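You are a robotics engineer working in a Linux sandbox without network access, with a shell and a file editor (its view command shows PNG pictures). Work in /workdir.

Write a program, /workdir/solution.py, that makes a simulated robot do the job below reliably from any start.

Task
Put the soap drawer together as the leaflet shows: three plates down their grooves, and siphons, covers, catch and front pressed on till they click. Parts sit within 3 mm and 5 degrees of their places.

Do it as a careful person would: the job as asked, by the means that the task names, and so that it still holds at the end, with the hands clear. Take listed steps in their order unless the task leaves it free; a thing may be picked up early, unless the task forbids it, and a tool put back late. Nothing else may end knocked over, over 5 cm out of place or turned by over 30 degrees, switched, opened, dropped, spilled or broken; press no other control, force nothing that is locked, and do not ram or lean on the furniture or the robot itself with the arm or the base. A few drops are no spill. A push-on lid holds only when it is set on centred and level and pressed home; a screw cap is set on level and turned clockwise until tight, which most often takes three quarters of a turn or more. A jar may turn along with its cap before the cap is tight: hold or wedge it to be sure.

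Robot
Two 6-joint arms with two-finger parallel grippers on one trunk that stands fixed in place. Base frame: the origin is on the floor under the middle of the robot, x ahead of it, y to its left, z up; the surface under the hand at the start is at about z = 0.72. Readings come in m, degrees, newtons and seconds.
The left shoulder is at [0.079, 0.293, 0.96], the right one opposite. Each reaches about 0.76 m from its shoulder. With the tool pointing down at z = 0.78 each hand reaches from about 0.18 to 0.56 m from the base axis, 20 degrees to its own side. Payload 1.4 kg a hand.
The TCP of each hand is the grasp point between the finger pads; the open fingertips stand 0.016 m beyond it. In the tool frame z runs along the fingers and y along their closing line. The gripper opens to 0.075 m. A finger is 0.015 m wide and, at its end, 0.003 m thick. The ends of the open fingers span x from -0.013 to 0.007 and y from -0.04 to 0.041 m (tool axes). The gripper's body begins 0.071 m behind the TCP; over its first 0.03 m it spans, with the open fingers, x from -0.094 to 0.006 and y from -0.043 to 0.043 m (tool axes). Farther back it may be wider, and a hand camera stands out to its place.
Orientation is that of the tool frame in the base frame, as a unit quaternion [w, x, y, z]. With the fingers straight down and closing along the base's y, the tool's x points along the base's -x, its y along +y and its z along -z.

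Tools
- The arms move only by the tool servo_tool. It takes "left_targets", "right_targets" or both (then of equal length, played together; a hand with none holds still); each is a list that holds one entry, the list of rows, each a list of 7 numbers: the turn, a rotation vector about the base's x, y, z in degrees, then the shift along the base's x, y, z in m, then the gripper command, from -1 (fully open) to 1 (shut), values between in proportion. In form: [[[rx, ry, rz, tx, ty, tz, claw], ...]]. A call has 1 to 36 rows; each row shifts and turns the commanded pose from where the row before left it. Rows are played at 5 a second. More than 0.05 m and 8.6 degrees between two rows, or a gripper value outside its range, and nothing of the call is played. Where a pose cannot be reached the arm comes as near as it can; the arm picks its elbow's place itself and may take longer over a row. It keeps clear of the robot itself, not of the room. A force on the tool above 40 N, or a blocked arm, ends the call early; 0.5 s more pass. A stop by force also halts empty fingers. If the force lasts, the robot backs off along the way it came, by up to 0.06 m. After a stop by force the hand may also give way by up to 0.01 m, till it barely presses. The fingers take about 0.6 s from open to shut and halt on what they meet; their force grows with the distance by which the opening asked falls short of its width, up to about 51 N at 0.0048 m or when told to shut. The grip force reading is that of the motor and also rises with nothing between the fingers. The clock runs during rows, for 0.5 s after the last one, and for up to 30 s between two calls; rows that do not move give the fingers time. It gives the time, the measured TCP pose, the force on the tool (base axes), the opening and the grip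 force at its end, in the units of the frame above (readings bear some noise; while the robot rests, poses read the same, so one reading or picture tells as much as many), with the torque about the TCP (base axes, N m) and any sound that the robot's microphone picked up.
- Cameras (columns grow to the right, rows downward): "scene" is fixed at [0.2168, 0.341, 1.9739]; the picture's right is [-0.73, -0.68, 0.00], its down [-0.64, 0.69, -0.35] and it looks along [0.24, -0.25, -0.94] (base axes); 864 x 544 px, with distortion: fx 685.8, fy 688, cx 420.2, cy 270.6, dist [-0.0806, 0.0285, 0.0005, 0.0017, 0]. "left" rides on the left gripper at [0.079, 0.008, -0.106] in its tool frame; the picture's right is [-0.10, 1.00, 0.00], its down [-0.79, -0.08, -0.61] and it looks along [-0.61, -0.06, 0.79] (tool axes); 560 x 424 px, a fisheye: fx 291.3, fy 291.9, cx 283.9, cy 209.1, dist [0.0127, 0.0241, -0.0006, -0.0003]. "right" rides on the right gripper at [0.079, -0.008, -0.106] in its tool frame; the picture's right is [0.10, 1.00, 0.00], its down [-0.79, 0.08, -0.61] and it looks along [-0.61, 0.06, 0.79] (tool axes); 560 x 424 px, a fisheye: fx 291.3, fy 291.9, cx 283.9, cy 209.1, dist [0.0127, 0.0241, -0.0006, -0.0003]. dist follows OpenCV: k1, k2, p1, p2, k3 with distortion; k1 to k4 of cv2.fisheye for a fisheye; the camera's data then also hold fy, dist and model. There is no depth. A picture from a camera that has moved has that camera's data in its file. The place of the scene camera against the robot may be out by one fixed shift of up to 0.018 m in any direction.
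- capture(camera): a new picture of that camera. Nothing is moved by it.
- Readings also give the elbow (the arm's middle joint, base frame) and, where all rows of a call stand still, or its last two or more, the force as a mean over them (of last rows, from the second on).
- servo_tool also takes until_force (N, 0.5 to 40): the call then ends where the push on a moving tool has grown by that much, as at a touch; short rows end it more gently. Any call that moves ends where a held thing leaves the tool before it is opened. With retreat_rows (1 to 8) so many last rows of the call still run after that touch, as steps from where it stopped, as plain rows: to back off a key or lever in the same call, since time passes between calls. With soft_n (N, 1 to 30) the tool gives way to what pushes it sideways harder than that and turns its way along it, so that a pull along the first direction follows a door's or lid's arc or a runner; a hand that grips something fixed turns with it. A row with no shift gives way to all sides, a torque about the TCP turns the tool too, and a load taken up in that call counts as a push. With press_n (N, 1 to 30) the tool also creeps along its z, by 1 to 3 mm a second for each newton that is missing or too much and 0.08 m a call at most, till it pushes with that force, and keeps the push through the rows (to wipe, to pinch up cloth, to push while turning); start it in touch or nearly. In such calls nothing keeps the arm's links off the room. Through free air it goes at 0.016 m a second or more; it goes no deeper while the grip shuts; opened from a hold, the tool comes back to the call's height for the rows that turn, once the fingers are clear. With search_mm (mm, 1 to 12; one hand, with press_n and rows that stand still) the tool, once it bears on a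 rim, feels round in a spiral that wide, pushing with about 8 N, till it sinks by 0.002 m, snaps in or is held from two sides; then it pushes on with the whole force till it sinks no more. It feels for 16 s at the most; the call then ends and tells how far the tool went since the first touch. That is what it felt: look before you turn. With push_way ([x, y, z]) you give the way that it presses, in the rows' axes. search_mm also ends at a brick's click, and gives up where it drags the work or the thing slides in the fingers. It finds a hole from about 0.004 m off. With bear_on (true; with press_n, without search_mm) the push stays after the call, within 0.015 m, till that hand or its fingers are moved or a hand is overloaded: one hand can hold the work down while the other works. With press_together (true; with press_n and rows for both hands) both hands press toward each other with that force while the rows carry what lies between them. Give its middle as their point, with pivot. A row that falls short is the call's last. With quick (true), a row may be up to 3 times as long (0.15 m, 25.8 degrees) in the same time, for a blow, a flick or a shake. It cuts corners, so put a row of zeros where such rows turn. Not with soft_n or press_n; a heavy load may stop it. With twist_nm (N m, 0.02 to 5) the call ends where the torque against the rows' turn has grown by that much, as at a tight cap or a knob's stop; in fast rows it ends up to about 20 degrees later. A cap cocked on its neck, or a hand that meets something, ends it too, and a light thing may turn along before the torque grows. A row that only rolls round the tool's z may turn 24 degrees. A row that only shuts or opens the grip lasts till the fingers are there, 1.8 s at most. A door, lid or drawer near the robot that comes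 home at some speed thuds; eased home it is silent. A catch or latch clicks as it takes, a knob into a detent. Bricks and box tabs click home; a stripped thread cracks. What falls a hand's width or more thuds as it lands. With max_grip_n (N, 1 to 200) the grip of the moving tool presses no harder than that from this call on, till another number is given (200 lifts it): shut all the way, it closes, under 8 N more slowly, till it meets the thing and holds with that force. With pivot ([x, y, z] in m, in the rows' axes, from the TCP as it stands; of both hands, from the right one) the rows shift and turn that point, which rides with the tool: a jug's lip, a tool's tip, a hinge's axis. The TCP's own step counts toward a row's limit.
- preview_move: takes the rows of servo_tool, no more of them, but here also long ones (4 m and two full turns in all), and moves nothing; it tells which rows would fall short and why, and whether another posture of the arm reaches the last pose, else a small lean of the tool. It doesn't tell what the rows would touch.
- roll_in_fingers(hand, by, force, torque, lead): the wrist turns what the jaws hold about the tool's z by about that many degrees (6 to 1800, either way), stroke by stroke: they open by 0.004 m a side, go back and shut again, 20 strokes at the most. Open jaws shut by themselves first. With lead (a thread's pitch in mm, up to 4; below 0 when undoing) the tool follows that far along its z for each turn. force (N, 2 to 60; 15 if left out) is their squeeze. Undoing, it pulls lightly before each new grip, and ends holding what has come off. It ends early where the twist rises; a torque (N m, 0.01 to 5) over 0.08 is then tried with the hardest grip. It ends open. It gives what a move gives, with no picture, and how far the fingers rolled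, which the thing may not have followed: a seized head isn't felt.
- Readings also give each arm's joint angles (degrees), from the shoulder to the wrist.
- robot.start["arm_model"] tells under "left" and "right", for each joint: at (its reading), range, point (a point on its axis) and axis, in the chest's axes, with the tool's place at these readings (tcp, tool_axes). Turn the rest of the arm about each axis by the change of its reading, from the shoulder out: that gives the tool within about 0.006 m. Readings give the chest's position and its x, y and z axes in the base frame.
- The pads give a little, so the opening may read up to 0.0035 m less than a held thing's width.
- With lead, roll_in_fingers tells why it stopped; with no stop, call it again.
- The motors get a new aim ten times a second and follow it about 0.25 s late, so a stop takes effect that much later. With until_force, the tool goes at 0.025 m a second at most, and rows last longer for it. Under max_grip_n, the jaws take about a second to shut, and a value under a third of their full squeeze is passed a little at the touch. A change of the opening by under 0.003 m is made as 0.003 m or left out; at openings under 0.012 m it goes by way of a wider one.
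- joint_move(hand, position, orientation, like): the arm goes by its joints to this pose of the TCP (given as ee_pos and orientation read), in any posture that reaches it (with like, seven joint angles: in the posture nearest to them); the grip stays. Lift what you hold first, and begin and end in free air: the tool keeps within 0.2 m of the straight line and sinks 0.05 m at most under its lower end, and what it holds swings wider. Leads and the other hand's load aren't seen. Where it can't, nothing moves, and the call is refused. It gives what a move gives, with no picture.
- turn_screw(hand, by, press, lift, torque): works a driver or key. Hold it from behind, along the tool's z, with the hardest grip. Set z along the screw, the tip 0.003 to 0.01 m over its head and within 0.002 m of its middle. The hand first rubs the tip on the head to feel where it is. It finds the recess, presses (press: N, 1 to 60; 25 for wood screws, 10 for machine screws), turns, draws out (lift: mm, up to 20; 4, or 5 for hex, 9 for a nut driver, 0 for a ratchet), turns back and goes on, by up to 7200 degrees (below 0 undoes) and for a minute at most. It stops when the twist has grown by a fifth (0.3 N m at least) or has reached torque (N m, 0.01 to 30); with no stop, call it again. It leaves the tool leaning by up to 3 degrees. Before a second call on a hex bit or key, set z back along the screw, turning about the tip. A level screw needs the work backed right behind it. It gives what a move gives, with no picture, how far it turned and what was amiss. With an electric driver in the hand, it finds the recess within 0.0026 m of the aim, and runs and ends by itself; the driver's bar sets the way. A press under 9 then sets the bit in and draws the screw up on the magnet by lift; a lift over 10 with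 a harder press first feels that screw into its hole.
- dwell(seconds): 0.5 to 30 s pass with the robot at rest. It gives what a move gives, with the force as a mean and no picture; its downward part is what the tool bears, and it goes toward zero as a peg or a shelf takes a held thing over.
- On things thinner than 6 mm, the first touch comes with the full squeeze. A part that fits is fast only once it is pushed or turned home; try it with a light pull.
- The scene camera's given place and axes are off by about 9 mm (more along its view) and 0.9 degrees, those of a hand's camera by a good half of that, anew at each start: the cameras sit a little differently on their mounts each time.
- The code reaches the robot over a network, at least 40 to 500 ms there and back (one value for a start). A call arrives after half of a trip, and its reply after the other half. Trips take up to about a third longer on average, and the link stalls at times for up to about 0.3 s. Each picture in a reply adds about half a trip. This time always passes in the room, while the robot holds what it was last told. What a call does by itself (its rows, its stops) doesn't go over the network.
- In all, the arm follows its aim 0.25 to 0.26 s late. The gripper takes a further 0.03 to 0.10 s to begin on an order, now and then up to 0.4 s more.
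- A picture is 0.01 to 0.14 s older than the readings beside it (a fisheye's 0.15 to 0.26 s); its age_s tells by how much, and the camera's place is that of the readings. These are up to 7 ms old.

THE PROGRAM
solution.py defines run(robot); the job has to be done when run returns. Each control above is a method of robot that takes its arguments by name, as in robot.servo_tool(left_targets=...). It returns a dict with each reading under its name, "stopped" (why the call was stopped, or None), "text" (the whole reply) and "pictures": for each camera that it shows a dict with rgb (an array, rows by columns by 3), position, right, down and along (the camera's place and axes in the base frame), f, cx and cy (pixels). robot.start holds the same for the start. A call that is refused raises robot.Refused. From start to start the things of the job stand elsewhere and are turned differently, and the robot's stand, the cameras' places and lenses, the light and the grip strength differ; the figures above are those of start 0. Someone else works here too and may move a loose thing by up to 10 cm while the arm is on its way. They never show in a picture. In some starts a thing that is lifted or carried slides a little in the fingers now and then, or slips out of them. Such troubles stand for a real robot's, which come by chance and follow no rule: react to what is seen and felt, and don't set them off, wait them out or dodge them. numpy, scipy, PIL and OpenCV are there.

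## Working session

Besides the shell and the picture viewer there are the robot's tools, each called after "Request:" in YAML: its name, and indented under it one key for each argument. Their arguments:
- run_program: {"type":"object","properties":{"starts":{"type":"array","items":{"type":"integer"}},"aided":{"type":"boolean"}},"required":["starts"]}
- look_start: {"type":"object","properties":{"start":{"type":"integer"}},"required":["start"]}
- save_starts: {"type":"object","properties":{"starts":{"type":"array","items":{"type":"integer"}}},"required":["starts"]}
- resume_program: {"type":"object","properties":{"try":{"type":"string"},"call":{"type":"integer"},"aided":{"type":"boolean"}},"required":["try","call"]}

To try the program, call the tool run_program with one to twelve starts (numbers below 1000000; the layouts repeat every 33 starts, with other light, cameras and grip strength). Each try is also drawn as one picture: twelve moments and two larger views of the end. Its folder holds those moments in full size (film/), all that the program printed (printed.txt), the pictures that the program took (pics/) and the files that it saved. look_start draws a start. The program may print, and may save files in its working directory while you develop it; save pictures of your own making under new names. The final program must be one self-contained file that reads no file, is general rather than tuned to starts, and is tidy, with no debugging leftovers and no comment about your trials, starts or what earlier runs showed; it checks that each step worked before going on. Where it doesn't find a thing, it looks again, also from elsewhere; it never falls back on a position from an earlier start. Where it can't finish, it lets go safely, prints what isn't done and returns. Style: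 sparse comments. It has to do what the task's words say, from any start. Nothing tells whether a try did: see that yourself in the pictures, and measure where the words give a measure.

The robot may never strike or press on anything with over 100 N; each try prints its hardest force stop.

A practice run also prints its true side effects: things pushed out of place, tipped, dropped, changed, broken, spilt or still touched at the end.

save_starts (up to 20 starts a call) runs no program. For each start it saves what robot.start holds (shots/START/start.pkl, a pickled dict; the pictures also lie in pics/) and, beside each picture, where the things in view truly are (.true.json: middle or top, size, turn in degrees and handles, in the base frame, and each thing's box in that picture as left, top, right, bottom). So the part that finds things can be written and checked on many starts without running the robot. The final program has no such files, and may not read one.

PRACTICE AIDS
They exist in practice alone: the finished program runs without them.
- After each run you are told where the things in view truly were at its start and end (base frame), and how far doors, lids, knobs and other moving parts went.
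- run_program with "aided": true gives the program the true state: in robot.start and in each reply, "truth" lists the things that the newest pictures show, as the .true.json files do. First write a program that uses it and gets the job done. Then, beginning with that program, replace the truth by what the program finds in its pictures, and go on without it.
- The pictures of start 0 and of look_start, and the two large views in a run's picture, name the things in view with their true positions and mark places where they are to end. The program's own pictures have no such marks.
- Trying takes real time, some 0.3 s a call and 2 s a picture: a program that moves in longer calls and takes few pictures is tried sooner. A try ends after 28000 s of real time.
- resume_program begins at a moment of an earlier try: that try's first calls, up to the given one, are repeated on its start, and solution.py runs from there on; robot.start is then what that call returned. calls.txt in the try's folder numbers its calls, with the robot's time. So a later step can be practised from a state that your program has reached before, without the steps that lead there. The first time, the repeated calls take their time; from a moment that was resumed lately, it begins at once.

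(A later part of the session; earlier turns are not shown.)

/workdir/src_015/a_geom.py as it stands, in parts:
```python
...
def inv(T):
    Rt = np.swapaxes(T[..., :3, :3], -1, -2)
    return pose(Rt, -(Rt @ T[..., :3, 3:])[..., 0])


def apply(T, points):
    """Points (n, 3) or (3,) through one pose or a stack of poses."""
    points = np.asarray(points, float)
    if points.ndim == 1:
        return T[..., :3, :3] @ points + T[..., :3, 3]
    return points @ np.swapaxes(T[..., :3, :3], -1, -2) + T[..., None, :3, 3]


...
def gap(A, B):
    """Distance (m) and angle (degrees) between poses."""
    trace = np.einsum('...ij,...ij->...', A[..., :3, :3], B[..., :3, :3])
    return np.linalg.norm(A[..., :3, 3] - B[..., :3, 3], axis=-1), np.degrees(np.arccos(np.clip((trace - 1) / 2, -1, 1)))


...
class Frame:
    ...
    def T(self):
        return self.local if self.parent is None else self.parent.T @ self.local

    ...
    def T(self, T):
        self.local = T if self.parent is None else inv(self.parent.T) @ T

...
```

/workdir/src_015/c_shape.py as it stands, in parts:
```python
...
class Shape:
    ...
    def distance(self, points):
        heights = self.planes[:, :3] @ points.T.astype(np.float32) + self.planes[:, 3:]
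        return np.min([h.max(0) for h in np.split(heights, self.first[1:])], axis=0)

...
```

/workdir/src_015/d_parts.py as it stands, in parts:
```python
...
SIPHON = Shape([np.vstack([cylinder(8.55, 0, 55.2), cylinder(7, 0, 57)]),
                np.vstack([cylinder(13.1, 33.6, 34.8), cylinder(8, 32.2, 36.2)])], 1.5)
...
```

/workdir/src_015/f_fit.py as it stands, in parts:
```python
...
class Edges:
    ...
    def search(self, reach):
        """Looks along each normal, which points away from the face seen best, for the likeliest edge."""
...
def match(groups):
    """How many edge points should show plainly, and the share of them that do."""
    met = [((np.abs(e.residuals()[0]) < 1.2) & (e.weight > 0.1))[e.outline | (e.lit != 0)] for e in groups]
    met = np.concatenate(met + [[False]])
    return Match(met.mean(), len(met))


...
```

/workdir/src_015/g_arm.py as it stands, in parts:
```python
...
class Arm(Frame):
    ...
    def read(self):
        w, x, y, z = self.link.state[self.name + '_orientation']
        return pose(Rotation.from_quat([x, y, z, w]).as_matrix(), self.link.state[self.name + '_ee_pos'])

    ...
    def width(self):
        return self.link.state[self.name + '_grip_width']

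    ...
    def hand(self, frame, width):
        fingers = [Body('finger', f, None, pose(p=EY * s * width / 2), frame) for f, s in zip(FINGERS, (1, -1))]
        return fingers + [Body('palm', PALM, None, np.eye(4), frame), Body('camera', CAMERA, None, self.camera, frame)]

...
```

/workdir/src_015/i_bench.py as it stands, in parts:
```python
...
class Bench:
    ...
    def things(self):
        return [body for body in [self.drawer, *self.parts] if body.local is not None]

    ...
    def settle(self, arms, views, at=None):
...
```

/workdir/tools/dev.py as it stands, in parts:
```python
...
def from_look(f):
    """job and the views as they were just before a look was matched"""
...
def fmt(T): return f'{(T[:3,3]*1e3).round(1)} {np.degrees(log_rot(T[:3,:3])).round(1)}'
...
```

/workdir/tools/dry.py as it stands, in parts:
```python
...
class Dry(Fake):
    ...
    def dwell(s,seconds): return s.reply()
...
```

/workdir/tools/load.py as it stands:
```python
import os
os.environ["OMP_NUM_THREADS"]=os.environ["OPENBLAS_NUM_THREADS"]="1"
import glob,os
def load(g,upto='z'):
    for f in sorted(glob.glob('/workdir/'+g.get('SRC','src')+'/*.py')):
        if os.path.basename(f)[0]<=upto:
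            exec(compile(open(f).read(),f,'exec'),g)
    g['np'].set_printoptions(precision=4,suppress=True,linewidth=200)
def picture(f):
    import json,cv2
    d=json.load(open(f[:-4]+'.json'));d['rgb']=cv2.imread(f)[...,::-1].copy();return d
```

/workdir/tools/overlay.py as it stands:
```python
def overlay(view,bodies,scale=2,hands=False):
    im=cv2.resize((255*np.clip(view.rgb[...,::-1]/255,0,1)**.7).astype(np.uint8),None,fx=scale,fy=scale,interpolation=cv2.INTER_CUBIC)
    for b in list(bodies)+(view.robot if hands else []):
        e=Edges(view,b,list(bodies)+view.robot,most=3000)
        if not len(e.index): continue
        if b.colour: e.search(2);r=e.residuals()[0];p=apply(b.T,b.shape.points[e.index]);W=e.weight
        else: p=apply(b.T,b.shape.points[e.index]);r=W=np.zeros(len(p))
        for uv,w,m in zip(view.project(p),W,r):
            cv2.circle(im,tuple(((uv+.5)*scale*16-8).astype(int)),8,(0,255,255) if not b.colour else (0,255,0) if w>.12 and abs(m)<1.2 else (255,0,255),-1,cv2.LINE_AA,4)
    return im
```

```bash
cd /workdir && cat src/i_bench.py
```

```text
def alike(other, body):
    return other is not body and other.colour in (None, body.colour, body.colour.replace('grey', 'white'))


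class Patch:
    """A picture's surroundings of a point: 1 where a body's colour shows, -1 where not, 0 where that tells nothing."""

    def __init__(self, view, body, point, others):
        self.shape, eye = body.shape, view.T[:3, 3]
        self.T, self.range = pose(facing(point - eye), eye), np.linalg.norm(point - eye)
        self.cell = self.shape.radius / 20
        self.half = 38 + int(0.02 / self.cell)
        grid = np.mgrid[-self.half:self.half + 1, -self.half:self.half + 1].T.reshape(-1, 2)
        rays = np.c_[grid * self.cell, np.full(len(grid), self.range)] @ self.T[:3, :3].T
        pixels = view.project(eye + rays)
        evidence = view.inside(pixels) * (sum(likeness(sample(view.rgb, pixels), body.colour, glare) for glare in (1, 1.5)) - 1)
        for other in [*others, *view.robot]:
            if other is not body:
                beyond = (other.hit(eye, rays) - 1) * self.range / self.shape.radius
                evidence[beyond < np.where(evidence < 0, 1, 1e9 if alike(other, body) else -1)] = 0
        self.evidence = np.float32(evidence).reshape(2 * self.half + 1, -1)

    def cells(self, points):
        local = apply(inv(self.T), points)
        return local[:, :2] / local[:, 2:] * self.range / self.cell

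    def silhouette(self, T, half):
        mask = np.zeros((6 * half + 3,) * 2, np.float32)
        for value, pieces in ((1, self.shape.pieces), (0, self.shape.holes)):
            for piece in pieces:
                corners = np.int32(16 * (3 * (self.cells(apply(T, piece)) + half) + 1))
                cv2.fillConvexPoly(mask, cv2.convexHull(corners), value, shift=4)
        return cv2.resize(mask, (2 * half + 1,) * 2, interpolation=cv2.INTER_AREA)

    def best(self, R):
        """The score of the shape, so turned, at its best place, and the ray to its middle there."""
        mask = self.silhouette(pose(R, apply(self.T, EZ * self.range) - R @ self.shape.middle), 24)
        _, score, _, at = cv2.minMaxLoc(cv2.matchTemplate(self.evidence, mask, cv2.TM_CCORR))
        return score, unit(self.T[:3, :3] @ np.r_[(np.array(at) + 24 - self.half) * self.cell, self.range])

    def score(self, T):
        """The evidence within the shape's outline, and the most that it could be."""
        inside = self.silhouette(T, self.half) * self.evidence
        return inside.sum(), np.abs(inside).sum()


class Bench:
    """What is known of the things on the table, and the looking that keeps it true."""

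    def __init__(self, link):
        self.link, self.arms, self.parts = link, link.arms, make_parts()
        self.board, self.drawer = Body('board', BOARD, 'green'), make_drawer()
        self.racks = [Body('rack', RACK, 'wood', pose(p=(x / 1000, y / 1000, 0)), self.board) for x, y in RACKS]
        self.fixtures = [Body('peg', PEG, 'wood', pose(p=(x / 1000, y / 1000, 0)), self.board) for x, y in PEGS] + self.racks
        self.slab = Body('board', SLAB, None, np.eye(4), self.board)
        self.surroundings = [Body('surroundings', shape, None, np.eye(4), self.board) for shape in (LEAFLET, LAUNDRY)]
        self.stand = [Body('stand', shape, None, np.eye(4)) for shape in STAND]
        self.scene = None

    def things(self):
        return [body for body in [self.drawer, *self.parts] if body.local is not None]

    def held(self, arm):
        return next((thing for thing in self.things() if thing.parent is arm), None)

    def level(self, point):
        return BOARD_TOP if self.slab.distance(np.array([[*point[:2], BOARD_TOP]]))[0] < 0.003 else TABLE

    def overview(self):
        picture = self.link.picture('scene')
        view = View(picture, white_balance(picture))
        view.robot = [body.frozen() for arm in self.arms for body in arm.bodies()]
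        if self.scene:
            view.local = self.scene.local
        else:
            self.find_board(view)
        self.scene = view
        return view

    def find_board(self, view):
        mask = cv2.morphologyEx(np.uint8(likeness(view.rgb, 'green') > 0.5), cv2.MORPH_OPEN, np.ones((3, 3)))
        outlines = cv2.findContours(mask, cv2.RETR_EXTERNAL, cv2.CHAIN_APPROX_SIMPLE)[0]
        if outlines:
            points = view.on_level(max(outlines, key=cv2.contourArea)[:, 0], BOARD_TOP)
            middle, (a, b), yaw = cv2.minAreaRect(np.float32(points[:, :2]))
            self.board.local = pose(rot(EZ, (yaw + 90 * (a > b) + 90) % 180 - 90), (*middle, BOARD_TOP))
            view.cov = doubt(0.9, 12)
        if not outlines or match(fit([view], [view], [self.board], [8, 5, 3, 2])).share < 0.4:
            raise Trouble('the work board is not in sight')

    def recentre(self, views):
        """Moves what the scene camera has placed to where the arms have found it."""
        move = inv(nudged(np.eye(4), np.mean([arm.error[6:12] for arm in self.arms], 0) * [0, 0, 1, 1, 1, 0]))
        for frame in (self.board, self.drawer, *views, *self.arms):
            frame.local = move @ frame.local
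        for arm in self.arms:
            arm.error[6:12] = twist_between(np.eye(4), move @ arm.base)

    def spots(self, view, body):
        """Where a view has patches of a body's colour that nothing else explains, the likeliest first."""
        mask = likeness(view.rgb, body.colour) > 0.5
        mask[0, 0] = True
        pixels, eye = np.argwhere(mask)[:, ::-1], view.T[:3, 3]
        points = view.on_level(pixels, BOARD_TOP + 0.012)
        keep = (points[:, 0] > 0.17) & (np.abs(points[:, 1]) < 0.65) & (apply(inv(self.board.T), points)[:, 0] < 0.18)
        keep &= self.slab.distance(points) < 0.25
        for other in [*self.surroundings, *self.stand, *view.robot, *self.things()]:
            if alike(other, body):
                keep[keep] = np.isinf(other.hit(eye, points[keep] - eye))
        mask[mask] = keep
        _, _, stats, middles = cv2.connectedComponentsWithStats(cv2.morphologyEx(np.uint8(mask), cv2.MORPH_OPEN, np.ones((3, 3))))
        points = view.on_level(np.nan_to_num(middles), BOARD_TOP + 0.012)
        size = stats[:, 4] * (np.linalg.norm(points - eye, axis=1) / view.focal[0] / body.shape.radius) ** 2
        return [points[k] for k in np.argsort(np.abs(np.log(size + 1e-9))) if k and 0.08 < size[k] < 6][:3]

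    def search(self, body, rests, point, views, guesses=()):
        """The pose near a point that best explains the views, with its score; or None."""
        others = self.things() + self.fixtures
        patches = [Patch(view, body, point, others) for view in views]
        ranked = []
        for R in (R for rest in rests for R in rot(EZ, np.arange(0, 360, 12)) @ rest):
            scores, rays = zip(*(patch.best(R) for patch in patches))
            height = self.level(point) - ((body.shape.corners - body.shape.middle) @ R[2]).min()
            across = [max(s, 1) * (np.eye(3) - np.outer(r, r)) for s, r in zip(scores, rays)] + [30 * np.outer(EZ, EZ)]
            middle = np.linalg.solve(sum(across), sum(A @ p for A, p in zip(across, [p.T[:3, 3] for p in patches] + [EZ * height])))
            ranked.append((sum(scores), pose(R, middle - R @ body.shape.middle)))
        poses = []
        for _, T in sorted(ranked, key=lambda r: -r[0]):
            axes = slice(2, 3) if body.shape is SIPHON else slice(0, 3)
            if len(poses) < 8 and all((T * kept)[:3, axes].sum(0).min() < 0.8 for kept in poses):
                poses.append(T)
        best, others = None, [o for o in others if o is not body]
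        span = max(view.focal[0] * body.shape.radius / patch.range for view, patch in zip(views, patches))
        for k, T in enumerate([*guesses, *poses]):
            trial = Body(body.name, body.shape, body.colour, T)
            trial.cov = doubt(2, 2) if k < len(guesses) else doubt([5, 5, 10], 6) if len(views) > 1 else doubt([0.5, 0.5, 10], [6, 6, 0.5])
            share, due = match(fit([trial], views, [trial], np.geomspace(max(3, span / 8), 2, 5), others))
            score, most = np.sum([patch.score(trial.T) for patch in patches], 0)
            sunk = -self.slab.distance(apply(trial.T, body.shape.corners)).min()
            merit = max(score, most / 2) * (1 + share) ** 2 * np.interp(sunk, [0.003, 0.005], [1, 0.7])
            if (score > max(0.4 * most, 30) and share > 0.3 or share > 0.6 and due > 100) and (best is None or merit > best[0]):
                best = merit, trial.T
        return best

    def rim_places(self, view, yaws):
        """Poses of the drawer at which its rims lie best on the thin bright lines of a view."""
        cell, half, found = 0.002, 64, []
        x, y = np.meshgrid(np.arange(0.05, 0.85, cell), np.arange(-0.45, 0.45, cell))
        rims = [piece for piece in DRAWER.pieces if piece[:, 2].max() == RIM]
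        for level in (TABLE, BOARD_TOP):
            pixels = view.project(np.stack([x, y, np.full_like(x, level + RIM)], -1))
            white = np.log(sample(view.rgb.min(2), pixels) + 20)
            lines = np.minimum(cv2.morphologyEx(white, cv2.MORPH_TOPHAT, np.ones((5, 5))), 0.2) * view.inside(pixels)
            lines = cv2.GaussianBlur(lines, (0, 0), 0.8) - cv2.GaussianBlur(lines, (0, 0), 3)
            for R in rot(EZ, yaws):
                template = np.zeros((2 * half + 1,) * 2, np.float32)
                for rim in rims:
                    cv2.fillConvexPoly(template, cv2.convexHull(np.int32(16 * (rim @ R[:2].T / cell + half))), 1, shift=4)
                _, score, _, (i, j) = cv2.minMaxLoc(cv2.matchTemplate(lines, template / template.sum(), cv2.TM_CCORR))
                found.append((score, pose(R, (x[0, i + half], y[j + half, 0], level))))
        return [T for _, T in sorted(found, key=lambda f: -f[0]) if T[2, 3] == self.level(T[:3, 3])]

    def contest(self, frame, bodies, views, starts, cov, tries=1):
        """Fits a frame from guesses round each of these poses, and gives the best share of matched edges with its pose."""
        kept, others, found = (frame.local, frame.cov), self.things() + self.fixtures, []
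        twists = np.random.default_rng(0).multivariate_normal(np.zeros(6), cov, tries) * np.linspace(0, 1.5, tries)[:, None]
        reaches = [14, 9, 5, 3, 2] if views[0].fisheye else [3, 3, 2]
        for start, twist in itertools.product(starts, twists):
            frame.local, frame.cov = start, cov
            share, due = match(fit([frame], views, bodies, reaches, others, {frame: nudged(start, twist)}))
            found.append((share * (due > 25), frame.local))
        frame.local, frame.cov = kept
        return max(found, key=lambda f: f[0])

    def locate(self, body, views):
        """Looks for a body all over these views."""
        if body is self.drawer:
            places = self.rim_places(views[0], np.arange(0, 360, 3))[:6] + [body.local] * (body.local is not None)
            bodies = [body] + [part for part in self.parts if part.parent is body]
            share, T = self.contest(body, bodies, views, places, doubt([0.3, 0.3, 2], [3, 3, 0.3]))
            found = [(share, T)] if share > 0.65 else []
        else:
            found = [self.search(body, [], apply(T, PLATE.middle), views, [T]) for T in self.rack_places(body)]
            for view in views:
                if not any(found):
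                    found = [self.search(body, body.kind.rests, point, views) for point in self.spots(view, body)]
        if any(found):
            body.parent, body.local, body.cov = None, max(filter(None, found), key=lambda f: f[0])[1], doubt(2, 2)
            body.astray = False
        return any(found)

    def rack_places(self, body):
        return [rack.T for rack in self.racks if body.kind.shape is PLATE]

    def look(self, *arms, at=None):
        """Takes the hands' pictures and brings the hands and what they show into agreement with them."""
        self.link.call('dwell', seconds=0.5)
        views = [arm.view() for arm in arms]
        for thing in self.things():
            if thing.parent in arms:
                thing.loosen(*(([0.5, 1, 0.5], [0.3, 0.2, 0.6]) if thing.parent.touched else (0.3, 0.2)), PADS)
            elif thing.parent is None and thing is self.drawer and any(arm.touched for arm in arms):
                thing.loosen([0, 0, 2], [3, 3, 0], thing.middle)
            elif thing.parent is None and np.trace(thing.cov[3:, 3:]) < 0.002 ** 2:
                thing.loosen([0, 0, 0.4], [0.7, 0.7, 0], thing.middle)
        for arm in arms:
            arm.expect()
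        groups = self.settle(arms, views, at)
        for arm, view in zip(arms, views):
            arm.learn()
            view.attach(None)
            view.robot = [body.frozen() for body in view.robot]
        return views, groups

    def settle(self, arms, views, at=None):
        things = [thing for thing in self.things() if thing.chain()[-1] not in set(self.arms) - set(arms)]
        anchors = [self.board, *self.fixtures] + [thing for thing in things if thing.chain()[-1] not in arms]
        priors = {frame: (frame.local, frame.cov) for frame in [*arms, *things]}

        def restore(frames):
            for frame in frames:
                frame.local, frame.cov = priors[frame]

        def fit_all(reaches):
            guesses = {frame: frame.local for frame in priors}
            restore(priors)
            return fit(list(priors), views, [self.board, *self.fixtures, *things], reaches + [5, 3, 2], guesses=guesses)

        for arm, view in zip(arms, views):
            if np.trace(arm.cov[:3, :3]) > np.radians(4) ** 2:
                self.first_sight(arm, view, anchors)
        groups = fit_all([12, 8])
        if any([self.resight(arm, view, anchors, groups) for arm, view in zip(arms, views)]):
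            groups = fit_all([])
        for thing in things:
            for remedy in (self.refit, self.reverse) * (thing in (self.drawer, at)):
                if remedy(thing, views, match([e for e in groups if e.body is thing])):
                    priors[thing] = thing.local, doubt(0.5, 1)
                    groups = fit_all([])
        for thing in things:
            share, due = match([e for e in groups if e.body is thing])
            thing.astray = share < 0.25 if due > 25 else thing.astray
        restore(thing for thing in things if thing.astray)
        return groups

    def first_sight(self, arm, view, anchors):
        """Finds a hand that may be some centimetres and degrees from where it is read."""
        read, starts = arm.T, []
        for shift in 0.03 * np.array([0 * EX, EX, -EX, EY, -EY]):
            arm.local = shifted(read, shift)
            starts.append(best_turn(view, [self.board, self.drawer]) @ inv(view.local))
        share, T = self.contest(arm, anchors, [view], starts, doubt(4, 25))
        arm.local = T if share > 0.5 else read
        if arm.local is read:
            raise Trouble(f"the {arm.name} hand's picture doesn't show what it should")

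    def resight(self, arm, view, anchors, groups):
        """Tries other poses for a hand whose picture matches poorly, and tells whether one was better."""
        groups = [e for e in groups if e.view is view and e.body in anchors]
        whole, drawer = match(groups), match([e for e in groups if e.body is self.drawer])
        if (whole.due < 150 or whole.share > 0.45) and (drawer.due < 150 or drawer.share > 0.72):
            return False
        share, T = self.contest(arm, anchors, [view], [arm.T], doubt(1, 3), 6)
        if share > max(whole.share + 0.06, 0.55):
            arm.local = T
        return arm.local is T

    def reverse(self, part, views, before):
        """Turns a part's pose round if it matches better that way, and tells whether it does."""
        if before.due < 80 or before.share > 0.75 or part.clicked or not part.kind.twins:
            return False
        share, turned = self.contest(part, [part], views, part.local @ part.kind.twins, doubt(2, 2))
        if share > max(0.6, 0.08 + self.contest(part, [part], views, [part.local, *(turned @ part.kind.twins)], doubt(2, 2))[0]):
            part.local = turned
        return part.local is turned

    def refit(self, thing, views, before):
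        """Looks for a thing that matches poorly nearby, and tells whether it was found."""
        if before.due <= 25 or before.share > (0.6 if thing is self.drawer else 0.5):
            return False
        starts, spread = [thing.local], Frame(thing.local)
        spread.cov = doubt(1, 0.5)
        if thing.parent in self.arms:
            spread.loosen([3, 15, 3], [4, 0, 4], PADS)
        else:
            spread.loosen(*((5, 4) if thing.parent else ([0, 0, 8], [8, 8, 0])), apply(thing.local, thing.shape.middle))
        if thing.parent is None and thing is self.drawer:
            starts += self.rim_places(views[0], heading(thing.T) + np.arange(-15, 16, 3))[:1]
        elif thing.parent is None:
            eye, ray = views[0].T[:3, 3], Patch(views[0], thing, thing.middle, self.things()).best(thing.T[:3, :3])[1]
            starts.append(shifted(thing.T, eye + ray * (thing.middle[2] - eye[2]) / ray[2] - thing.middle))
        share, local = self.contest(thing, [thing], views, starts, spread.cov, 12 // len(starts))
        if share > max(0.6, before.share + (0.15 if thing is self.drawer else 0.3)):
            thing.local = local
        return thing.local is local
```

```bash
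cd /workdir/tools && export OMP_NUM_THREADS=1 && cat > hov.py <<'EOF'
"""hov.py 'glob' : for every hand-over, the estimated finger-finger gap just before closing and the width got"""
from dev import *
import re,os
for d in sorted(glob.glob('/workdir/runs/'+sys.argv[1])):
    L=open(d+'/log.txt').read().splitlines();part=None;last=None
    for l in L:
        m=re.match(r'\[(\d+)\] > hand_over (.*)',l)
        if m: part=m.group(2)
        m=re.match(r'\[(\d+)\] look',l)
        if m: last=int(m.group(1))
        m=re.match(r'\[(\d+)\] set_opening (\w+) 0.0 -> ([\d.]+)',l)
        if m and part:
            f=f'{d}/ov/{last:04d}.pkl'
            if os.path.exists(f):
                job,arms,V=from_look(f);B=job.bench;p=[t for t in B.things() if t.name==part][0]
                try: B.settle(arms,V,p)
                except Trouble: pass
                taker=[a for a in B.arms if a.name==m.group(2)][0];giver=taker.other
                w=float(m.group(3))/1000
                k=np.argmin([gap(inv(p.T)@taker.T,g)[0]+gap(inv(p.T)@taker.T,g)[1]/1000 for g in p.kind.grasps.pose]) if p.shape is not SIPHON else 0
                gw=p.kind.grasps.width[k]
                pts=np.vstack([apply(b.T,b.shape.points) for b in taker.hand(taker,gw)[:2]])
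                dist=min(b.distance(pts).min() for b in giver.hand(giver,giver.width)[:2])
                print(d[-11:],last,part,taker.name,f'width {w*1e3:.1f} of {gw*1e3:.1f} gap {dist*1e3:.1f} yy {abs(taker.T[:3,1]@giver.T[:3,1]):.2f}', 'giver',fmt(inv(p.T)@giver.T),'taker',fmt(inv(p.T)@taker.T),flush=True)
            part=None
EOF
timeout 550 python3 hov.py '015_*'
```

```text
(no output)
```

```bash
cd /workdir && grep -n "hand_over" runs/015_start11/log.txt | head -3; sed -n 1,10p runs/015_start11/log.txt | cut -c1-200; cat tools/lg.sh; cat exp/dbg.py
```

```text
178:[233|441] > hand_over back siphon
253:[334|627] > hand_over front siphon
302:[374|749] > hand_over front siphon
[2|4] set_opening left 25.0 -> 24.9
[5|7] set_opening left 75.0 -> 75.0
[7|9] > rest left
[10|15] set_opening right 25.0 -> 24.6
[13|18] set_opening right 75.0 -> 75.0
[15|20] > rest right
[17|24] contest drawer 0.98 
[17|24] locate drawer [517.5  89.7 727.9] [ 0.1  0.2 -0.2]
[21|33] contest left 0.76 [ -1.4   4.6   1.5 -16.8  27.1  -4.4]
[21|33] look left moved [-16.8  -2.3  -5.1] [-1.5  4.5  1.4] boar:0.79/169 draw:0.96/460  1.4s
#!/bin/bash
# lg.sh run from to [grep -v pattern]
awk -F'[[|]' -v a=$2 -v b=$3 '$2>=a && $2<=b' runs/$1/log.txt | grep -v "\['stops so far[^']*'\]" | grep -Ev "${4:- look }" | sed 's/|[0-9]*\]/]/; s/] drawer \[.*\] F/] F/; s/] drawer \[.*/]/; s/ grip.*//; s/  */ /g; s/\[ /[/g; s/ \]/]/g' | cut -c1-${W:-200}
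import pickle,os,time,sys
np.set_printoptions(precision=1,suppress=True,linewidth=200)
def overlay(view,bodies,scale=2,hands=False):
    im=cv2.resize((255*np.clip(view.rgb[...,::-1]/255,0,1)**.7).astype(np.uint8),None,fx=scale,fy=scale,interpolation=cv2.INTER_CUBIC)
    for b in list(bodies)+(view.robot if hands else []):
        e=Edges(view,b,list(bodies)+view.robot,most=3000)
        if not len(e.index): continue
        if b.colour: e.search(2);r=e.residuals()[0];p=apply(b.T,b.shape.points[e.index]);W=e.weight
        else: p=apply(b.T,b.shape.points[e.index]);r=W=np.zeros(len(p))
        for uv,w,m in zip(view.project(p),W,r):
            cv2.circle(im,tuple(((uv+.5)*scale*16-8).astype(int)),8,(0,255,255) if not b.colour else (0,255,0) if w>.12 and abs(m)<1.2 else (255,0,255),-1,cv2.LINE_AA,4)
    return im
N=[0];PICS={};T0=time.time()
def fmt(T): return f'{T[:3,3]*1e3} {np.degrees(log_rot(T[:3,:3]))}'
def say(*a): print(f'[{N[0]}|{time.time()-T0:.0f}]',*a)
_call=Link.call
def call(self,tool,**k):
    N[0]+=1
    r=_call(self,tool,**k)
    if tool=='capture': PICS.update(r['pictures'])
    extra=[l for l in r['text'].split('\n') if not l.startswith(('stops so far','clock','left_','right_','chest','left joints','right joints'))] if tool!='capture' else []
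    if extra: say(tool,extra)
    return r
Link.call=call
_look=Bench.look
def look(self,*arms,**k):
    os.makedirs('ov',exist_ok=True)
    before=[a.T for a in arms];t=time.process_time()
    _settle=self.settle
    def settle(arms,views,at=None):
        robot,self.link.robot=self.link.robot,None;del self.settle
        state=self.link.state;self.link.state={k:v for k,v in state.items() if k!='pictures'}
        try:
            D=dict(n=N[0],at=at and at.name,board=self.board.local,arms={a.name:dict(local=a.local,cov=a.cov,camera=a.camera,gain=a.gain,error=a.error,error_cov=a.error_cov,seen_at=a.seen_at,order=a.order,opening=a.opening) for a in self.arms},state=self.link.state,
              things={b.name:(b.local,b.cov,b.parent and b.parent.name) for b in self.things()},looking=[a.name for a in arms],pics={a.name:dict(PICS[a.name],rgb=cv2.imencode('.png',np.asarray(PICS[a.name]['rgb']))[1]) for a in arms},scene=self.scene.local,clicked={p.name:p.clicked for p in self.parts})
            pickle.dump(D,open(f'ov/{N[0]:04d}.pkl','wb'))
        finally: self.link.robot=robot;self.link.state=state
        try: return _settle(arms,views,at)
        finally:
            for a,v in zip(arms,views): cv2.imwrite(f'ov/{N[0]:04d}_{a.name}.jpg',overlay(v,[self.board]+self.things()))
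    self.settle=settle
    views,groups=_look(self,*arms,**k)
    for a,v,b in zip(arms,views,before):
        d=twist_between(b,a.T)
        say('look',a.name,'moved',d[3:]*1e3,np.degrees(d[:3]),' '.join(f'{e.body.name.split()[-1][:4]}:{m.share:.2f}/{m.due}' for e in groups if e.view is v for m in [match([e])] if m.due>15 and e.body.colour!='wood'),[p.name for p in self.parts if p.astray] or '',f'{time.process_time()-t:.1f}s')
    return views,groups
Bench.look=look
LOG=open('log.txt','w')
def say(*a): print(f'[{N[0]}|{time.time()-T0:.0f}]',*a,file=LOG,flush=True)
def traced(cls,name,show=None):
    f=getattr(cls,name)
    def g(self,*a,**k):
        if not show: say('>',name,*[x.name for x in a if hasattr(x,'name')])
        r=f(self,*a,**k)
        if show: say(name,show(self,r,*a,**k))
        return r
    setattr(cls,name,g)
for n in ('find','inspect','pick','hand_over','insert','press','rest','press_anew','move_drawer','put_down','recover'): traced(Job,n)
def gtxt(s): 
    T=s.place@s.grasp.pose
    return f"{s.arm.name} w{s.grasp.width*1e3:.0f} at{s.grasp.pose[:3,3]*1e3} z{(T[:3,2]).round(2).tolist()} xz{T[2,0]:.2f} room{s.arm.solve(T)[1]:.0f}"
traced(Planner,'plan',lambda s,r,*a: r and ' | '.join(gtxt(x) for x in r))
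traced(Planner,'removal',lambda s,r,*a: ' | '.join(gtxt(x) for x in r)+fmt(r[1].place))
traced(Job,'offset',lambda s,r,p,*a: fmt(inv(s.seat(p))@p.T)+' drawer '+fmt(s.drawer.T)+(f' F{p.parent.force} grip {fmt(p.local)}' if p.parent in s.arms else ''))
traced(Job,'sink',lambda s,r,*a: r)
traced(Bench,'contest',lambda s,r,t,*a: f'{t.name} {r[0]:.2f} '+(str(twist_between(t.local,r[1])*[57,57,57,1e3,1e3,1e3]) if t.local is not None else ''))
traced(Bench,'locate',lambda s,r,t,v: f'{t.name} {r and fmt(t.T)}')
traced(Job,'assemble',lambda s,r,p: 'DONE '+p.name+f' clicked {p.clicked} t={s.link.state["clock"]:.0f}')
def _init(self,*a): Exception.__init__(self,*a);say('TROUBLE',*a)
Trouble.__init__=_init
_ov=Bench.overview
def overview(self):
    v=_ov(self);os.makedirs('ov',exist_ok=True);cv2.imwrite(f'ov/{N[0]:04d}_scene.jpg',overlay(v,[self.board]+self.things()));return v
Bench.overview=overview
traced(Arm,'push',lambda s,r,read,f: f'{f} F{s.force} ')
traced(Arm,'set_opening',lambda s,r,o: f'{s.name} {o*1e3:.1f} -> {s.width*1e3:.1f}')
```

```bash
cd /workdir/tools && export OMP_NUM_THREADS=1 && sed -i 's/\\\[(\\d+)\\\]/\\[(\\d+)\\|\\d+\\]/g' hov.py && grep re.match hov.py && timeout 550 python3 hov.py '015_*' | sed 's/  */ /g'
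```

```text
        m=re.match(r'\[(\d+)\|\d+\] > hand_over (.*)',l)
        m=re.match(r'\[(\d+)\|\d+\] look',l)
        m=re.match(r'\[(\d+)\|\d+\] set_opening (\w+) 0.0 -> ([\d.]+)',l)
015_start11 245 back siphon left width 15.7 of 17.0 gap 8.8 yy 1.00 giver [-10.5 -0.1 14.9] [-0.1 60.1 0.1] taker [-2.7 0.3 54.7] [ 0.2 165.3 -0.1]
015_start11 386 front siphon right width 15.7 of 17.0 gap 10.9 yy 1.00 giver [-7.3 -0.4 20.5] [-137.6 -1.3 -115.1] taker [ 2.9 -0.7 54.3] [-173.7 -0.3 46.3]
015_start11 600 red catch right width 23.0 of 18.9 gap 5.7 yy 1.00 giver [13.5 -0.2 0.3] [ 90.1 -0.3 -155.7] taker [-4.3 0.1 32.8] [ -0.4 165.1 -0.3]
015_start11 615 red catch right width 23.5 of 18.9 gap 4.4 yy 1.00 giver [13.3 -0.2 0.7] [-89.7 0.4 156. ] taker [-3.7 -0.9 32.1] [ -1. 164.9 -0.3]
015_start11 641 red catch right width 24.9 of 18.9 gap 4.9 yy 1.00 giver [13.8 -0.4 -0.2] [ 90.4 -0.7 -155.6] taker [-4.2 -0.4 31.3] [ 0.1 164.7 -0.5]
015_start11 662 red catch right width 23.0 of 18.9 gap 3.9 yy 1.00 giver [13.6 -0.3 0.4] [-90.4 1.3 155.2] taker [-4.3 0. 31.1] [ -0.1 164.7 0.1]
015_start11 685 red catch right width 23.2 of 18.9 gap 5.1 yy 1.00 giver [13.6 -0.4 -0.1] [-89.7 -0.1 155.7] taker [-4.4 0. 31.7] [ 0.1 165. 0.3]
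015_start11 708 red catch right width 23.0 of 18.9 gap 3.4 yy 1.00 giver [13.2 -0.2 0.8] [ 89.3 0.2 -156.3] taker [-5.3 0.3 30.7] [ 0.4 164.9 0.3]
015_start11 730 red catch right width 21.0 of 18.9 gap 4.0 yy 1.00 giver [13.3 -0.2 0.4] [-89.6 0.7 155.7] taker [-3.6 0.1 31.3] [ -0.2 164.5 -0. ]
015_start11 816 teal front left width 9.2 of 10.0 gap 13.1 yy 0.01 giver [14.5 31.5 33.9] [ 69.2 -70.3 -68.9] taker [ 0.3 2.4 64.7] [123.7 123.1 -8.1]
015_start12 285 back siphon left width 15.7 of 17.0 gap 12.1 yy 1.00 giver [-8.4 -0.3 12.6] [-0.3 60.2 0.7] taker [ 0.5 0.6 54.8] [-179.4 -0.3 11.8]
015_start12 402 front siphon right width 15.7 of 17.0 gap 8.6 yy 1.00 giver [-9.9 -0.1 22.9] [149.9 0.5 99.6] taker [ 2.6 -0.2 53. ] [170.4 -0.2 -57.7]
015_start12 737 teal front right width 9.5 of 10.0 gap 12.3 yy 0.03 giver [ 9.1 -60.1 33.9] [-59.5 -80.1 79.7] taker [ 0.9 0.7 65.3] [123.2 123.3 -8.1]
015_start15 244 back siphon right width 15.9 of 17.0 gap 8.5 yy 1.00 giver [-10.5 0.2 15.3] [ 1.5 69.6 -0.8] taker [ 0.2 -1.7 54. ] [ 1.1 165. -0. ]
015_start15 368 front siphon right width 15.6 of 17.0 gap 11.4 yy 1.00 giver [-11.1 -0.2 14.6] [ 0.5 66.9 -0.1] taker [ 1.3 1.4 55.3] [-178.3 0. 23.3]
015_start15 646 teal front right width 9.3 of 10.0 gap 8.6 yy 0.00 giver [ 9.3 32.9 33.7] [-61.4 -80.4 80.1] taker [ 0.4 -3.1 67.1] [-119.5 -119.1 -15.9]
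015_start19 256 back siphon left width 15.5 of 17.0 gap 6.9 yy 1.00 giver [-9.2 -0.2 15.1] [-0.2 67.5 -0. ] taker [-1.8 0.2 54. ] [ -0.1 172.7 0.3]
015_start19 355 front siphon right width 15.5 of 17.0 gap 16.3 yy 1.00 giver [10.3 -0.1 5.5] [ 111.7 -0.6 -141.1] taker [ 1. -0.7 54.9] [-178.5 0.5 23.1]
015_start22 230 back siphon right width 15.7 of 17.0 gap 11.4 yy 1.00 giver [-9.6 0. 12.7] [-0.3 66.7 -0.2] taker [ 1. -1.1 54. ] [178.2 0.1 -23.6]
015_start22 544 red catch right width 23.8 of 18.9 gap 1.7 yy 1.00 giver [12.9 -0.1 4.1] [-96.9 -0.9 151.5] taker [-5.1 1.7 31.5] [ 0. 157.3 0.6]
015_start22 565 red catch right width 17.8 of 18.9 gap 5.8 yy 1.00 giver [13.2 -0.1 3.7] [ 97.8 0.6 -151.1] taker [-5.8 -1.1 35.2] [ -0.2 156.8 -0.1]
015_start37 244 back siphon left width 15.6 of 17.0 gap 21.6 yy 1.00 giver [ 9.2 0.1 51.6] [-141.5 0.3 110.8] taker [-3.7 1.5 5.1] [-0.3 37.5 -0.1]
015_start37 262 back siphon right width 16.1 of 17.0 gap 17.8 yy 1.00 giver [-3.3 0.1 5. ] [ 0.6 37. -0. ] taker [-2.3 -0.4 55.1] [ 0.2 149.9 -0.2]
015_start37 354 front siphon right width 16.1 of 17.0 gap 10.3 yy 1.00 giver [-7.2 -0.4 20.8] [-136. -1.1 -117.9] taker [ 2.5 -0.8 54.3] [-173.7 -0.7 47.1]
015_start43 338 front siphon right width 15.6 of 17.0 gap 9.8 yy 1.00 giver [-2.6 0.2 8.8] [-1. 74.7 -0.9] taker [-1.2 0.1 55. ] [ -0.4 164.8 -0. ]
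015_start43 622 teal front left width 9.2 of 10.0 gap 11.0 yy 0.01 giver [ 14.6 -61.5 34. ] [ 69.9 -70. -69.1] taker [-0.2 0.1 67.8] [119.2 118.6 -15.4]
015_start46 237 back siphon right width 15.8 of 17.0 gap 20.2 yy 1.00 giver [-9.2 -0.1 1.7] [-0.1 51.2 -0.1] taker [-2.4 -0.8 54.6] [ -0.6 165.1 -0.2]
015_start46 350 front siphon right width 15.8 of 17.0 gap 10.1 yy 1.00 giver [-12. -0.3 22.6] [141.8 -0.1 109.7] taker [ 3.4 -0.2 53.8] [173.8 -0. -45.9]
/015_start7 257 back siphon right width 15.8 of 17.0 gap 9.9 yy 1.00 giver [-10.7 0.2 15.4] [ 0.2 67.1 -0.6] taker [ 0.9 -0.2 54.8] [-178.4 -0.3 23.9]
/015_start7 346 front siphon right width 15.5 of 17.0 gap 22.6 yy 1.00 giver [-2.9 -0.3 7.9] [-119.3 -0.9 -133.7] taker [ 1.9 -0.4 55.6] [178.1 0.3 -23.7]
/015_start8 229 back siphon right width 15.6 of 17.0 gap 9.9 yy 1.00 giver [-8.4 0. 13.3] [ 0.2 59.9 -0.1] taker [-2. 0. 54.6] [ -0.3 165.5 0.3]
```

```bash
cd /workdir/tools && export OMP_NUM_THREADS=1 && cat > grips.py <<'EOF'
"""grips.py 'glob' word: planned grasp against the grasp as estimated at the end of the insertion (tool place in the part's frame)"""
import sys,glob,re,numpy as np
from scipy.spatial.transform import Rotation as R
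np.set_printoptions(precision=1,suppress=True)
for d in sorted(glob.glob('/workdir/runs/'+sys.argv[1])):
    plan=None;G=[]
    for l in open(d+'/log.txt'):
        if '] plan ' in l and '|' in l.split('plan')[1]: plan=l.split('|')[-1].strip()
        m=re.search(r'offset \[(.*?)\].*grip \[(.*?)\] \[(.*?)\]',l)
        if m:
            o,p,r=[np.array(x.split(),float) for x in m.groups()];Q=R.from_rotvec(r,degrees=True).inv();G.append((o[2],-Q.apply(p),Q.apply([0,0,1])))
        if 'DONE' in l:
            if sys.argv[2] in l and G: print(d[-8:],plan[:60],'| first',G[0][1],'last',G[-1][1],(G[-1][2]*100).round(),'at',G[-1][0])
            G=[]
EOF
python3 grips.py '015_*' catch; python3 grips.py '014_*' catch; cd ..;  W=190 tools/lg.sh 015_start11 730 790 'contest' | cut -c1-170
```

```text
_start11 right w19 at[-4.1  0.  31.7] z[-0.01, 0.26, -0.97] xz-0.26 r | first [-4.6 -0.2 33.5] last [-3.7  0.  34.2] [ 30.  -1. -95.] at -0.1
_start12 left w19 at[12.1  0.  27. ] z[-0.06, -0.79, -0.61] xz-0.79 r | first [12.9 -0.4 28. ] last [12.7 -0.5 28. ] [-79.   3. -62.] at 1.0
_start15 left w19 at[ 9.3  0.  24.9] z[-0.19, -0.77, -0.61] xz-0.79 r | first [10.1 -0.2 25.1] last [10.1 -0.2 24.7] [-81.   4. -59.] at 0.8
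_start19 left w15 at[ 0.  -1.5 27.4] z[-0.13, -0.0, -0.99] xz0.13 roo | first [ 0.2 -0.7 29. ] last [ 0.3 -0.3 29.9] [  0.  14. -99.] at 1.1
_start22 right w19 at[-6.4  0.  34.6] z[0.05, 0.38, -0.92] xz-0.38 ro | first [-5.6 -0.1 34. ] last [-4.8 -0.3 35.5] [ 41.   2. -91.] at -0.2
_start37 left w19 at[12.1  0.  20. ] z[0.04, -0.79, -0.61] xz0.79 roo | first [12.4 -0.1 22.1] last [12.6 -0.1 22.4] [-80.   2. -59.] at 1.6
_start43 left w15 at[ 0.   0.  27.5] z[0.0, -0.0, -1.0] xz-0.00 room5 | first [ 0.2  0.6 28.3] last [ 0.2  0.8 28.8] [   1.    1. -100.] at 1.1
_start46 left w19 at[ 3.  0. 25.] z[0.0, 0.0, -1.0] xz-0.00 room2 | first [ 2.8  0.1 25.6] last [ 2.6  0.  25.7] [   2.    1. -100.] at 1.8
5_start7 left w19 at[ 0.7  0.  25. ] z[-0.02, -0.13, -0.99] xz0.13 ro | first [ 0.4 -0.  26.2] last [ 0.3  0.  26.2] [-11.   0. -99.] at 1.6
5_start8 left w19 at[12.1  0.  27. ] z[-0.07, -0.79, -0.61] xz0.79 ro | first [11.4 -0.1 28.2] last [11.6 -0.3 28.3] [-80.   2. -60.] at 1.6
4_start0 left w19 at[12.1  0.  27. ] z[-0.06, -0.79, -0.61] xz0.79 ro | first [12.9  0.3 28.1] last [12.9  0.5 28.1] [-80.  -2. -59.] at 1.5
_start10 left w19 at[ 1.3  0.  24.8] z[-0.03, -0.26, -0.97] xz0.26 ro | first [ 0.9  0.2 26.2] last [ 0.8  0.1 26.3] [-25.   0. -97.] at 1.5
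_start14 left w19 at[ 9.9  0.  24. ] z[-0.06, -0.86, -0.5] xz-0.87 ro | first [11.8 -0.  24.6] last [11.6 -0.1 24.6] [-85.   1. -52.] at 1.0
_start24 left w19 at[ 0.  0. 25.] z[0.0, -0.0, -1.0] xz-0.00 room3 | first [-0.2  0.  24.8] last [-0.4  0.1 25. ] [  -0.   -0. -100.] at 1.7
4_start5 left w15 at[ 0.   0.  27.5] z[0.0, -0.0, -1.0] xz-0.00 room5 | first [ 0.1  0.  29. ] last [ 0.1  0.3 29.5] [   1.    1. -100.] at 1.6
4_start6 left w19 at[ 4.3  0.  24.8] z[0.0, -0.26, -0.97] xz0.26 room | first [ 3.3  0.1 26.7] last [ 3.2  0.2 27.1] [-25.   0. -97.] at 1.3
[730] look right moved [-0.4 -0.5 -0.1] [0. -0.1 0.1] boar:0.99/105 draw:0.50/205 comb:0.64/67 divi:0.62/58 gate:0.59/82 siph:0.65/23 siph:0.83/30 cove:0.81/199 cove:0.96
[730] look left moved [0. 0. -0.] [0. -0. -0.] boar:0.97/35 draw:0.42/67 gate:0.83/54 siph:0.91/33 cove:0.84/44 cove:0.94/120 catc:0.74/80 fron:0.65/344 3.5s
[731] set_opening right 0.0 -> 21.0
[732] set_opening left 33.9 -> 33.6
[736] look right moved [-1.2 2.6 0.6] [0. -0.1 0.2] boar:0.99/105 draw:0.49/206 comb:0.57/67 divi:0.60/63 gate:0.59/80 siph:0.70/23 siph:0.79/33 cove:0.81/197 cove:0.93/1
[736] look left moved [-0.6 -1. -0.6] [0. 0.1 -0.2] boar:0.93/43 draw:0.56/199 divi:0.69/39 gate:0.66/76 siph:0.83/23 siph:0.91/33 cove:0.95/132 cove:0.80/189 catc:0.95/1
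[736] plan right w18 at[-4.6 0.1 33.] z[0.0, 0.3, -0.96] xz-0.30 room56
[736] > insert red catch
[736] > rest left
[739] set_opening left 75.0 -> 75.0
[743] look right moved [-0.9 0.3 -0.6] [-0.2 -0.1 0.2] boar:0.96/82 draw:0.84/181 comb:0.70/305 siph:0.96/23 cove:0.75/151 catc:0.63/105 0.6s
[743] look left moved [0.2 2.2 -0.5] [0.3 -0.5 0.5] boar:0.80/99 draw:0.82/221 comb:0.61/71 divi:0.85/54 gate:0.69/58 siph:0.88/33 cove:0.74/214 cove:0.83/114 catc:0.86/1
[743] offset [0.8 0.8 32.4] [-0.1 -1.3 0.] F[-0.5 0.2 1.1]
[747] look right moved [0.7 -0.7 -0.2] [0. -0. -0.2] boar:0.96/85 draw:0.82/180 comb:0.70/305 siph:0.90/29 cove:0.78/165 catc:0.64/108 0.6s
[747] look left moved [0. -0.2 0.1] [0. -0. 0.] boar:0.79/77 draw:0.78/189 comb:0.56/66 divi:0.82/49 gate:0.58/19 siph:0.91/33 cove:0.72/144 catc:0.95/111 fron:0.93/146 0
[747] offset [-0.8 -1.8 17.4] [-0.1 0.7 -0.3] F[-0.6 -2.7 0.1]
[751] look right moved [-0. -0.5 -0.7] [-0.1 0. 0.] boar:0.95/87 draw:0.83/184 comb:0.69/306 siph:0.83/29 cove:0.77/171 catc:0.71/104 0.6s
[751] look left moved [0.1 -0.1 -0.] [0. -0. -0.] boar:0.79/80 draw:0.78/184 comb:0.59/71 divi:0.76/46 siph:0.91/33 cove:0.74/149 catc:0.91/113 fron:0.93/150 0.6s
[751] offset [-2.5 -0.8 16.] [-0.2 1.4 -0.3] F[0.6 1.1 -1.4]
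[755] look right moved [-0.3 0. -0.3] [-0. -0. 0.1] boar:0.98/86 draw:0.82/180 comb:0.70/306 siph:0.90/29 cove:0.78/165 catc:0.73/102 0.6s
[755] look left moved [-0. -0.1 0.] [-0. 0. 0.] boar:0.78/81 draw:0.79/187 comb:0.54/71 divi:0.80/49 siph:0.91/33 cove:0.73/153 cove:0.94/17 catc:0.95/111 fron:0.90/182 0
[755] offset [-0.9 -0. 17.5] [-0.1 1.2 0.1] F[1.7 2.1 -0.4]
[759] look right moved [-1. 0.4 -0.1] [-0. -0.1 0.2] boar:0.94/85 draw:0.82/179 comb:0.70/306 siph:0.86/29 cove:0.79/164 catc:0.74/102 0.6s
[759] look left moved [0.1 -0.2 0.] [0. 0. 0.] boar:0.74/81 draw:0.79/188 comb:0.56/71 divi:0.82/51 gate:0.61/18 siph:0.91/33 cove:0.72/155 cove:0.91/23 catc:0.90/110 fro
[759] offset [0.4 0.6 17.7] [-0.1 0.8 0.1] F[0.7 1.8 0.2]
[763] look right moved [0.4 -0.3 0.6] [0.1 -0. 0.] boar:0.95/95 draw:0.79/180 comb:0.72/313 siph:0.87/31 cove:0.78/182 catc:0.59/104 0.6s
[763] look left moved [-0. -0.2 0.] [0. 0. 0.] boar:0.76/79 draw:0.74/177 comb:0.69/64 divi:0.84/31 siph:0.88/24 cove:0.70/129 catc:0.95/104 fron:0.90/81 0.6s
[763] offset [0.1 0.1 8.7] [-0.1 0.8 -0.1] F[-0.3 0.1 1.4]
[767] look right moved [0.2 -0.5 0.3] [0.1 0.1 0.2] boar:0.95/97 draw:0.84/174 comb:0.75/316 divi:0.84/37 siph:0.91/32 cove:0.83/186 catc:0.70/74 0.6s
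[767] look left moved [-0.1 -0.4 0.3] [0.1 0. 0.1] boar:0.80/69 draw:0.77/166 comb:0.65/60 cove:0.66/108 catc:0.90/100 fron:0.98/46 0.6s
[767] offset [-0.3 -0.5 -0.1] [0.2 -1.7 -0.1] F[0.1 1.5 2.8]
[767] sink True
[767] > press right red catch
[768] push [-0. -0. -5.] F[-0.5 -3.1 9.1] 
[769] push [-0. -0. -10.] F[-1.6 -1.8 17.2] 
[770] servo_tool ['heard: snap']
[770] push [-0. -0. -15.] F[-1.3 -1.4 22.2] 
[772] set_opening right 26.2 -> 26.0
[776] look right moved [-0.7 0.5 -0.6] [-0.1 -0. -0.2] boar:0.81/90 draw:0.84/183 comb:0.73/315 divi:0.76/45 siph:0.87/30 cove:0.76/190 catc:0.81/113 0.7s
[776] look left moved [-0.1 0.6 -0.2] [-0.1 0. -0.1] boar:0.76/102 draw:0.82/223 comb:0.60/102 divi:0.85/78 gate:0.70/74 siph:0.85/33 cove:0.72/228 cove:0.86/147 catc:0.5
[776] assemble DONE red catch clicked True t=1273
[776] > inspect teal front
[776] > rest left
[778] set_opening right 75.0 -> 75.0
[781] look right moved [-0.3 1.8 0.7] [0. -0.1 -0.] boar:0.86/180 draw:0.53/58 siph:0.69/16 cove:0.80/65 cove:0.92/61 fron:0.80/510 0.8s
[784] look right moved [0.3 -0.4 0.1] [0.1 0.2 -0.1] boar:0.79/103 draw:0.89/57 cove:0.90/79 fron:0.79/466 0.2s
[784] offset [29.2 -111.3 31.] [79.5 -81.3 60.4]
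[784] plan right w68 at[14.5 30. 34.] z[-0.27, -0.01, -0.96] xz-0.00 room7 | left w10 at[0. 0. 65.] z[0.02, -0.8, -0.6] xz0.80 room22 | left w10 at[0. 0. 65.] z[0.0, -0.0
[784] > pick teal front
[784] set_opening right 75.0 -> 75.0
[787] look right moved [0.2 1. 0.6] [0.3 -0.2 0.] boar:0.78/37 draw:0.82/273 gate:0.96/68 siph:0.71/21 cove:0.87/156 fron:0.94/325 0.3s
[790] look right moved [1. -1.7 0.1] [-0.1 -0.1 -0.3] boar:0.90/29 draw:0.67/209 gate:0.89/28 siph:0.65/23 cove:0.97/155 fron:0.87/297 1.6s
```

```bash
cd /workdir && sed -n 598,604p runs/015_start11/calls.txt | cut -c1-200; cat > solution.py <<'EOF'
def run(robot):
    print(robot.start['right_grip_width'], robot.start['left_grip_width'])
    for i in range(2):
        r = robot.dwell(seconds=1)
        print(r['text'])
    for c in ('left','right','scene'):
        robot.capture(camera=c)
EOF
```

```text
598 942.7 s dwell
599 942.9 s capture
600 943.2 s capture
601 949.7 s servo_tool
602 951.0 s servo_tool
603 952.6 s servo_tool
604 955.3 s servo_tool
```

Request:
resume_program:
  try: "015_start11"
  call: 601
  aided: true

```text
start 11: the program ran to its end; ended at 954 s after 5 calls; force stops 0; side effects: soap catch is still touched; picture: runs/016_start11/film.png
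truly, at the start (base frame, m): blue liquid gate middle [0.507, -0.05, 0.76], turned -90.0 degrees; grey divider middle [0.507, -0.162, 0.76], turned -90.0 degrees; orange lint comb middle [0.565, -0.105, 0.76], turned -90.0 degrees; blue siphon cap middle [0.619, -0.052, 0.74], turned 170.0 degrees; pink well cover middle [0.477, 0.235, 0.74], turned -90.0 degrees; blue siphon cap middle [0.518, 0.461, 0.734], turned 175.0 degrees; yellow well cover middle [0.477, 0.323, 0.74], turned -90.0 degrees; red stop catch middle [0.485, 0.409, 0.735], turned 76.0 degrees; teal drawer front middle [0.463, -0.076, 0.739], turned 91.0 degrees; white soap drawer middle [0.542, 0.1, 0.753], turned -90.0 degrees; green work board middle [0.58, 0.1, 0.731], turned -90.0 degrees; yellow t-shirt middle [0.566, -0.382, 0.752], its own corners (two of the hem, then the upper outer ends) [[0.57, -0.461, 0.721], [0.562, -0.389, 0.721], [0.664, -0.333, 0.721], [0.489, -0.437, 0.721]], the middle of its top edge [0.588, -0.298, 0.725], 20% lying open
truly, at the end (base frame, m): blue liquid gate middle [0.291, -0.037, 0.755], turned 2.0 degrees; grey divider middle [0.288, 0.015, 0.755], turned 2.0 degrees; orange lint comb middle [0.286, 0.067, 0.755], turned 2.0 degrees; blue siphon cap middle [0.351, 0.066, 0.755], turned 67.0 degrees; pink well cover middle [0.355, -0.047, 0.775], turned 2.0 degrees; blue siphon cap middle [0.354, -0.027, 0.755], turned 85.0 degrees; yellow well cover middle [0.351, 0.046, 0.775], turned 2.0 degrees; red stop catch middle [0.504, 0.016, 0.881], turned -11.0 degrees; teal drawer front middle [0.463, -0.076, 0.739], turned 91.0 degrees; green work board middle [0.58, 0.1, 0.731], turned -90.0 degrees; white soap drawer middle [0.316, 0.005, 0.745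], turned 2.0 degrees; soap drawer leaflet middle [0.867, 0.114, 0.853], turned -90.0 degrees; yellow t-shirt middle [0.566, -0.382, 0.752], its own corners (two of the hem, then the upper outer ends) [[0.57, -0.461, 0.721], [0.562, -0.389, 0.721], [0.664, -0.333, 0.721], [0.489, -0.437, 0.721]], the middle of its top edge [0.588, -0.298, 0.725], 20% lying open
0.023 0.0179
clock: 951.4
left_ee_pos: [0.5069, 0.0215, 0.8953]
left_orientation: [0.403, 0.723, 0.49, -0.274]
left_contact_force: [-2.0, 0.4, 0.2]
left_mean force: [-2.38, 0.87, -0.34]
left_moment: [0.03, 0.06, -0.09]
left_grip_width: 0.0179
left_grasp_force: 57.4
left_joint angles: [20.2, 38.7, 0.0, 84.6, 27.6, 36.9, -76.8]
left_elbow: [0.2339, 0.236, 1.166]
right_ee_pos: [0.4924, 0.0091, 0.9021]
right_orientation: [0.563, -0.534, 0.544, 0.321]
right_contact_force: [-3.7, -1.6, -0.2]
right_mean force: [-2.59, -1.61, 0.98]
right_moment: [-0.01, -0.03, 0.01]
right_grip_width: 0.023
right_grasp_force: 57.3
right_joint angles: [23.0, 34.9, 0.0, 116.8, -47.1, 39.7, -26.1]
right_elbow: [0.217, -0.2329, 1.177]
chest position: [0.0001, 0.0, 0.9601]
chest axes: [[1.0, 0.0, 0.0], [0.0, 1.0, 0.0], [0.0, 0.0, 1.0]]
clock: 953.1
left_ee_pos: [0.5069, 0.0215, 0.8953]
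left_orientation: [0.403, 0.723, 0.49, -0.274]
left_contact_force: [-2.8, 0.6, -0.5]
left_mean force: [-2.28, 0.8, -0.24]
left_moment: [0.04, 0.02, -0.04]
left_grip_width: 0.0179
left_grasp_force: 56.5
left_joint angles: [20.2, 38.7, 0.0, 84.6, 27.6, 36.9, -76.8]
left_elbow: [0.2339, 0.236, 1.166]
right_ee_pos: [0.4924, 0.0091, 0.9021]
right_orientation: [0.563, -0.534, 0.544, 0.321]
right_contact_force: [-3.1, -1.7, 1.1]
right_mean force: [-2.96, -1.65, 0.98]
right_moment: [-0.05, -0.07, -0.01]
right_grip_width: 0.023
right_grasp_force: 57.0
right_joint angles: [23.0, 34.9, 0.0, 116.8, -47.1, 39.7, -26.1]
right_elbow: [0.217, -0.2329, 1.177]
chest position: [0.0001, 0.0, 0.9601]
chest axes: [[1.0, 0.0, 0.0], [0.0, 1.0, 0.0], [0.0, 0.0, 1.0]]
```

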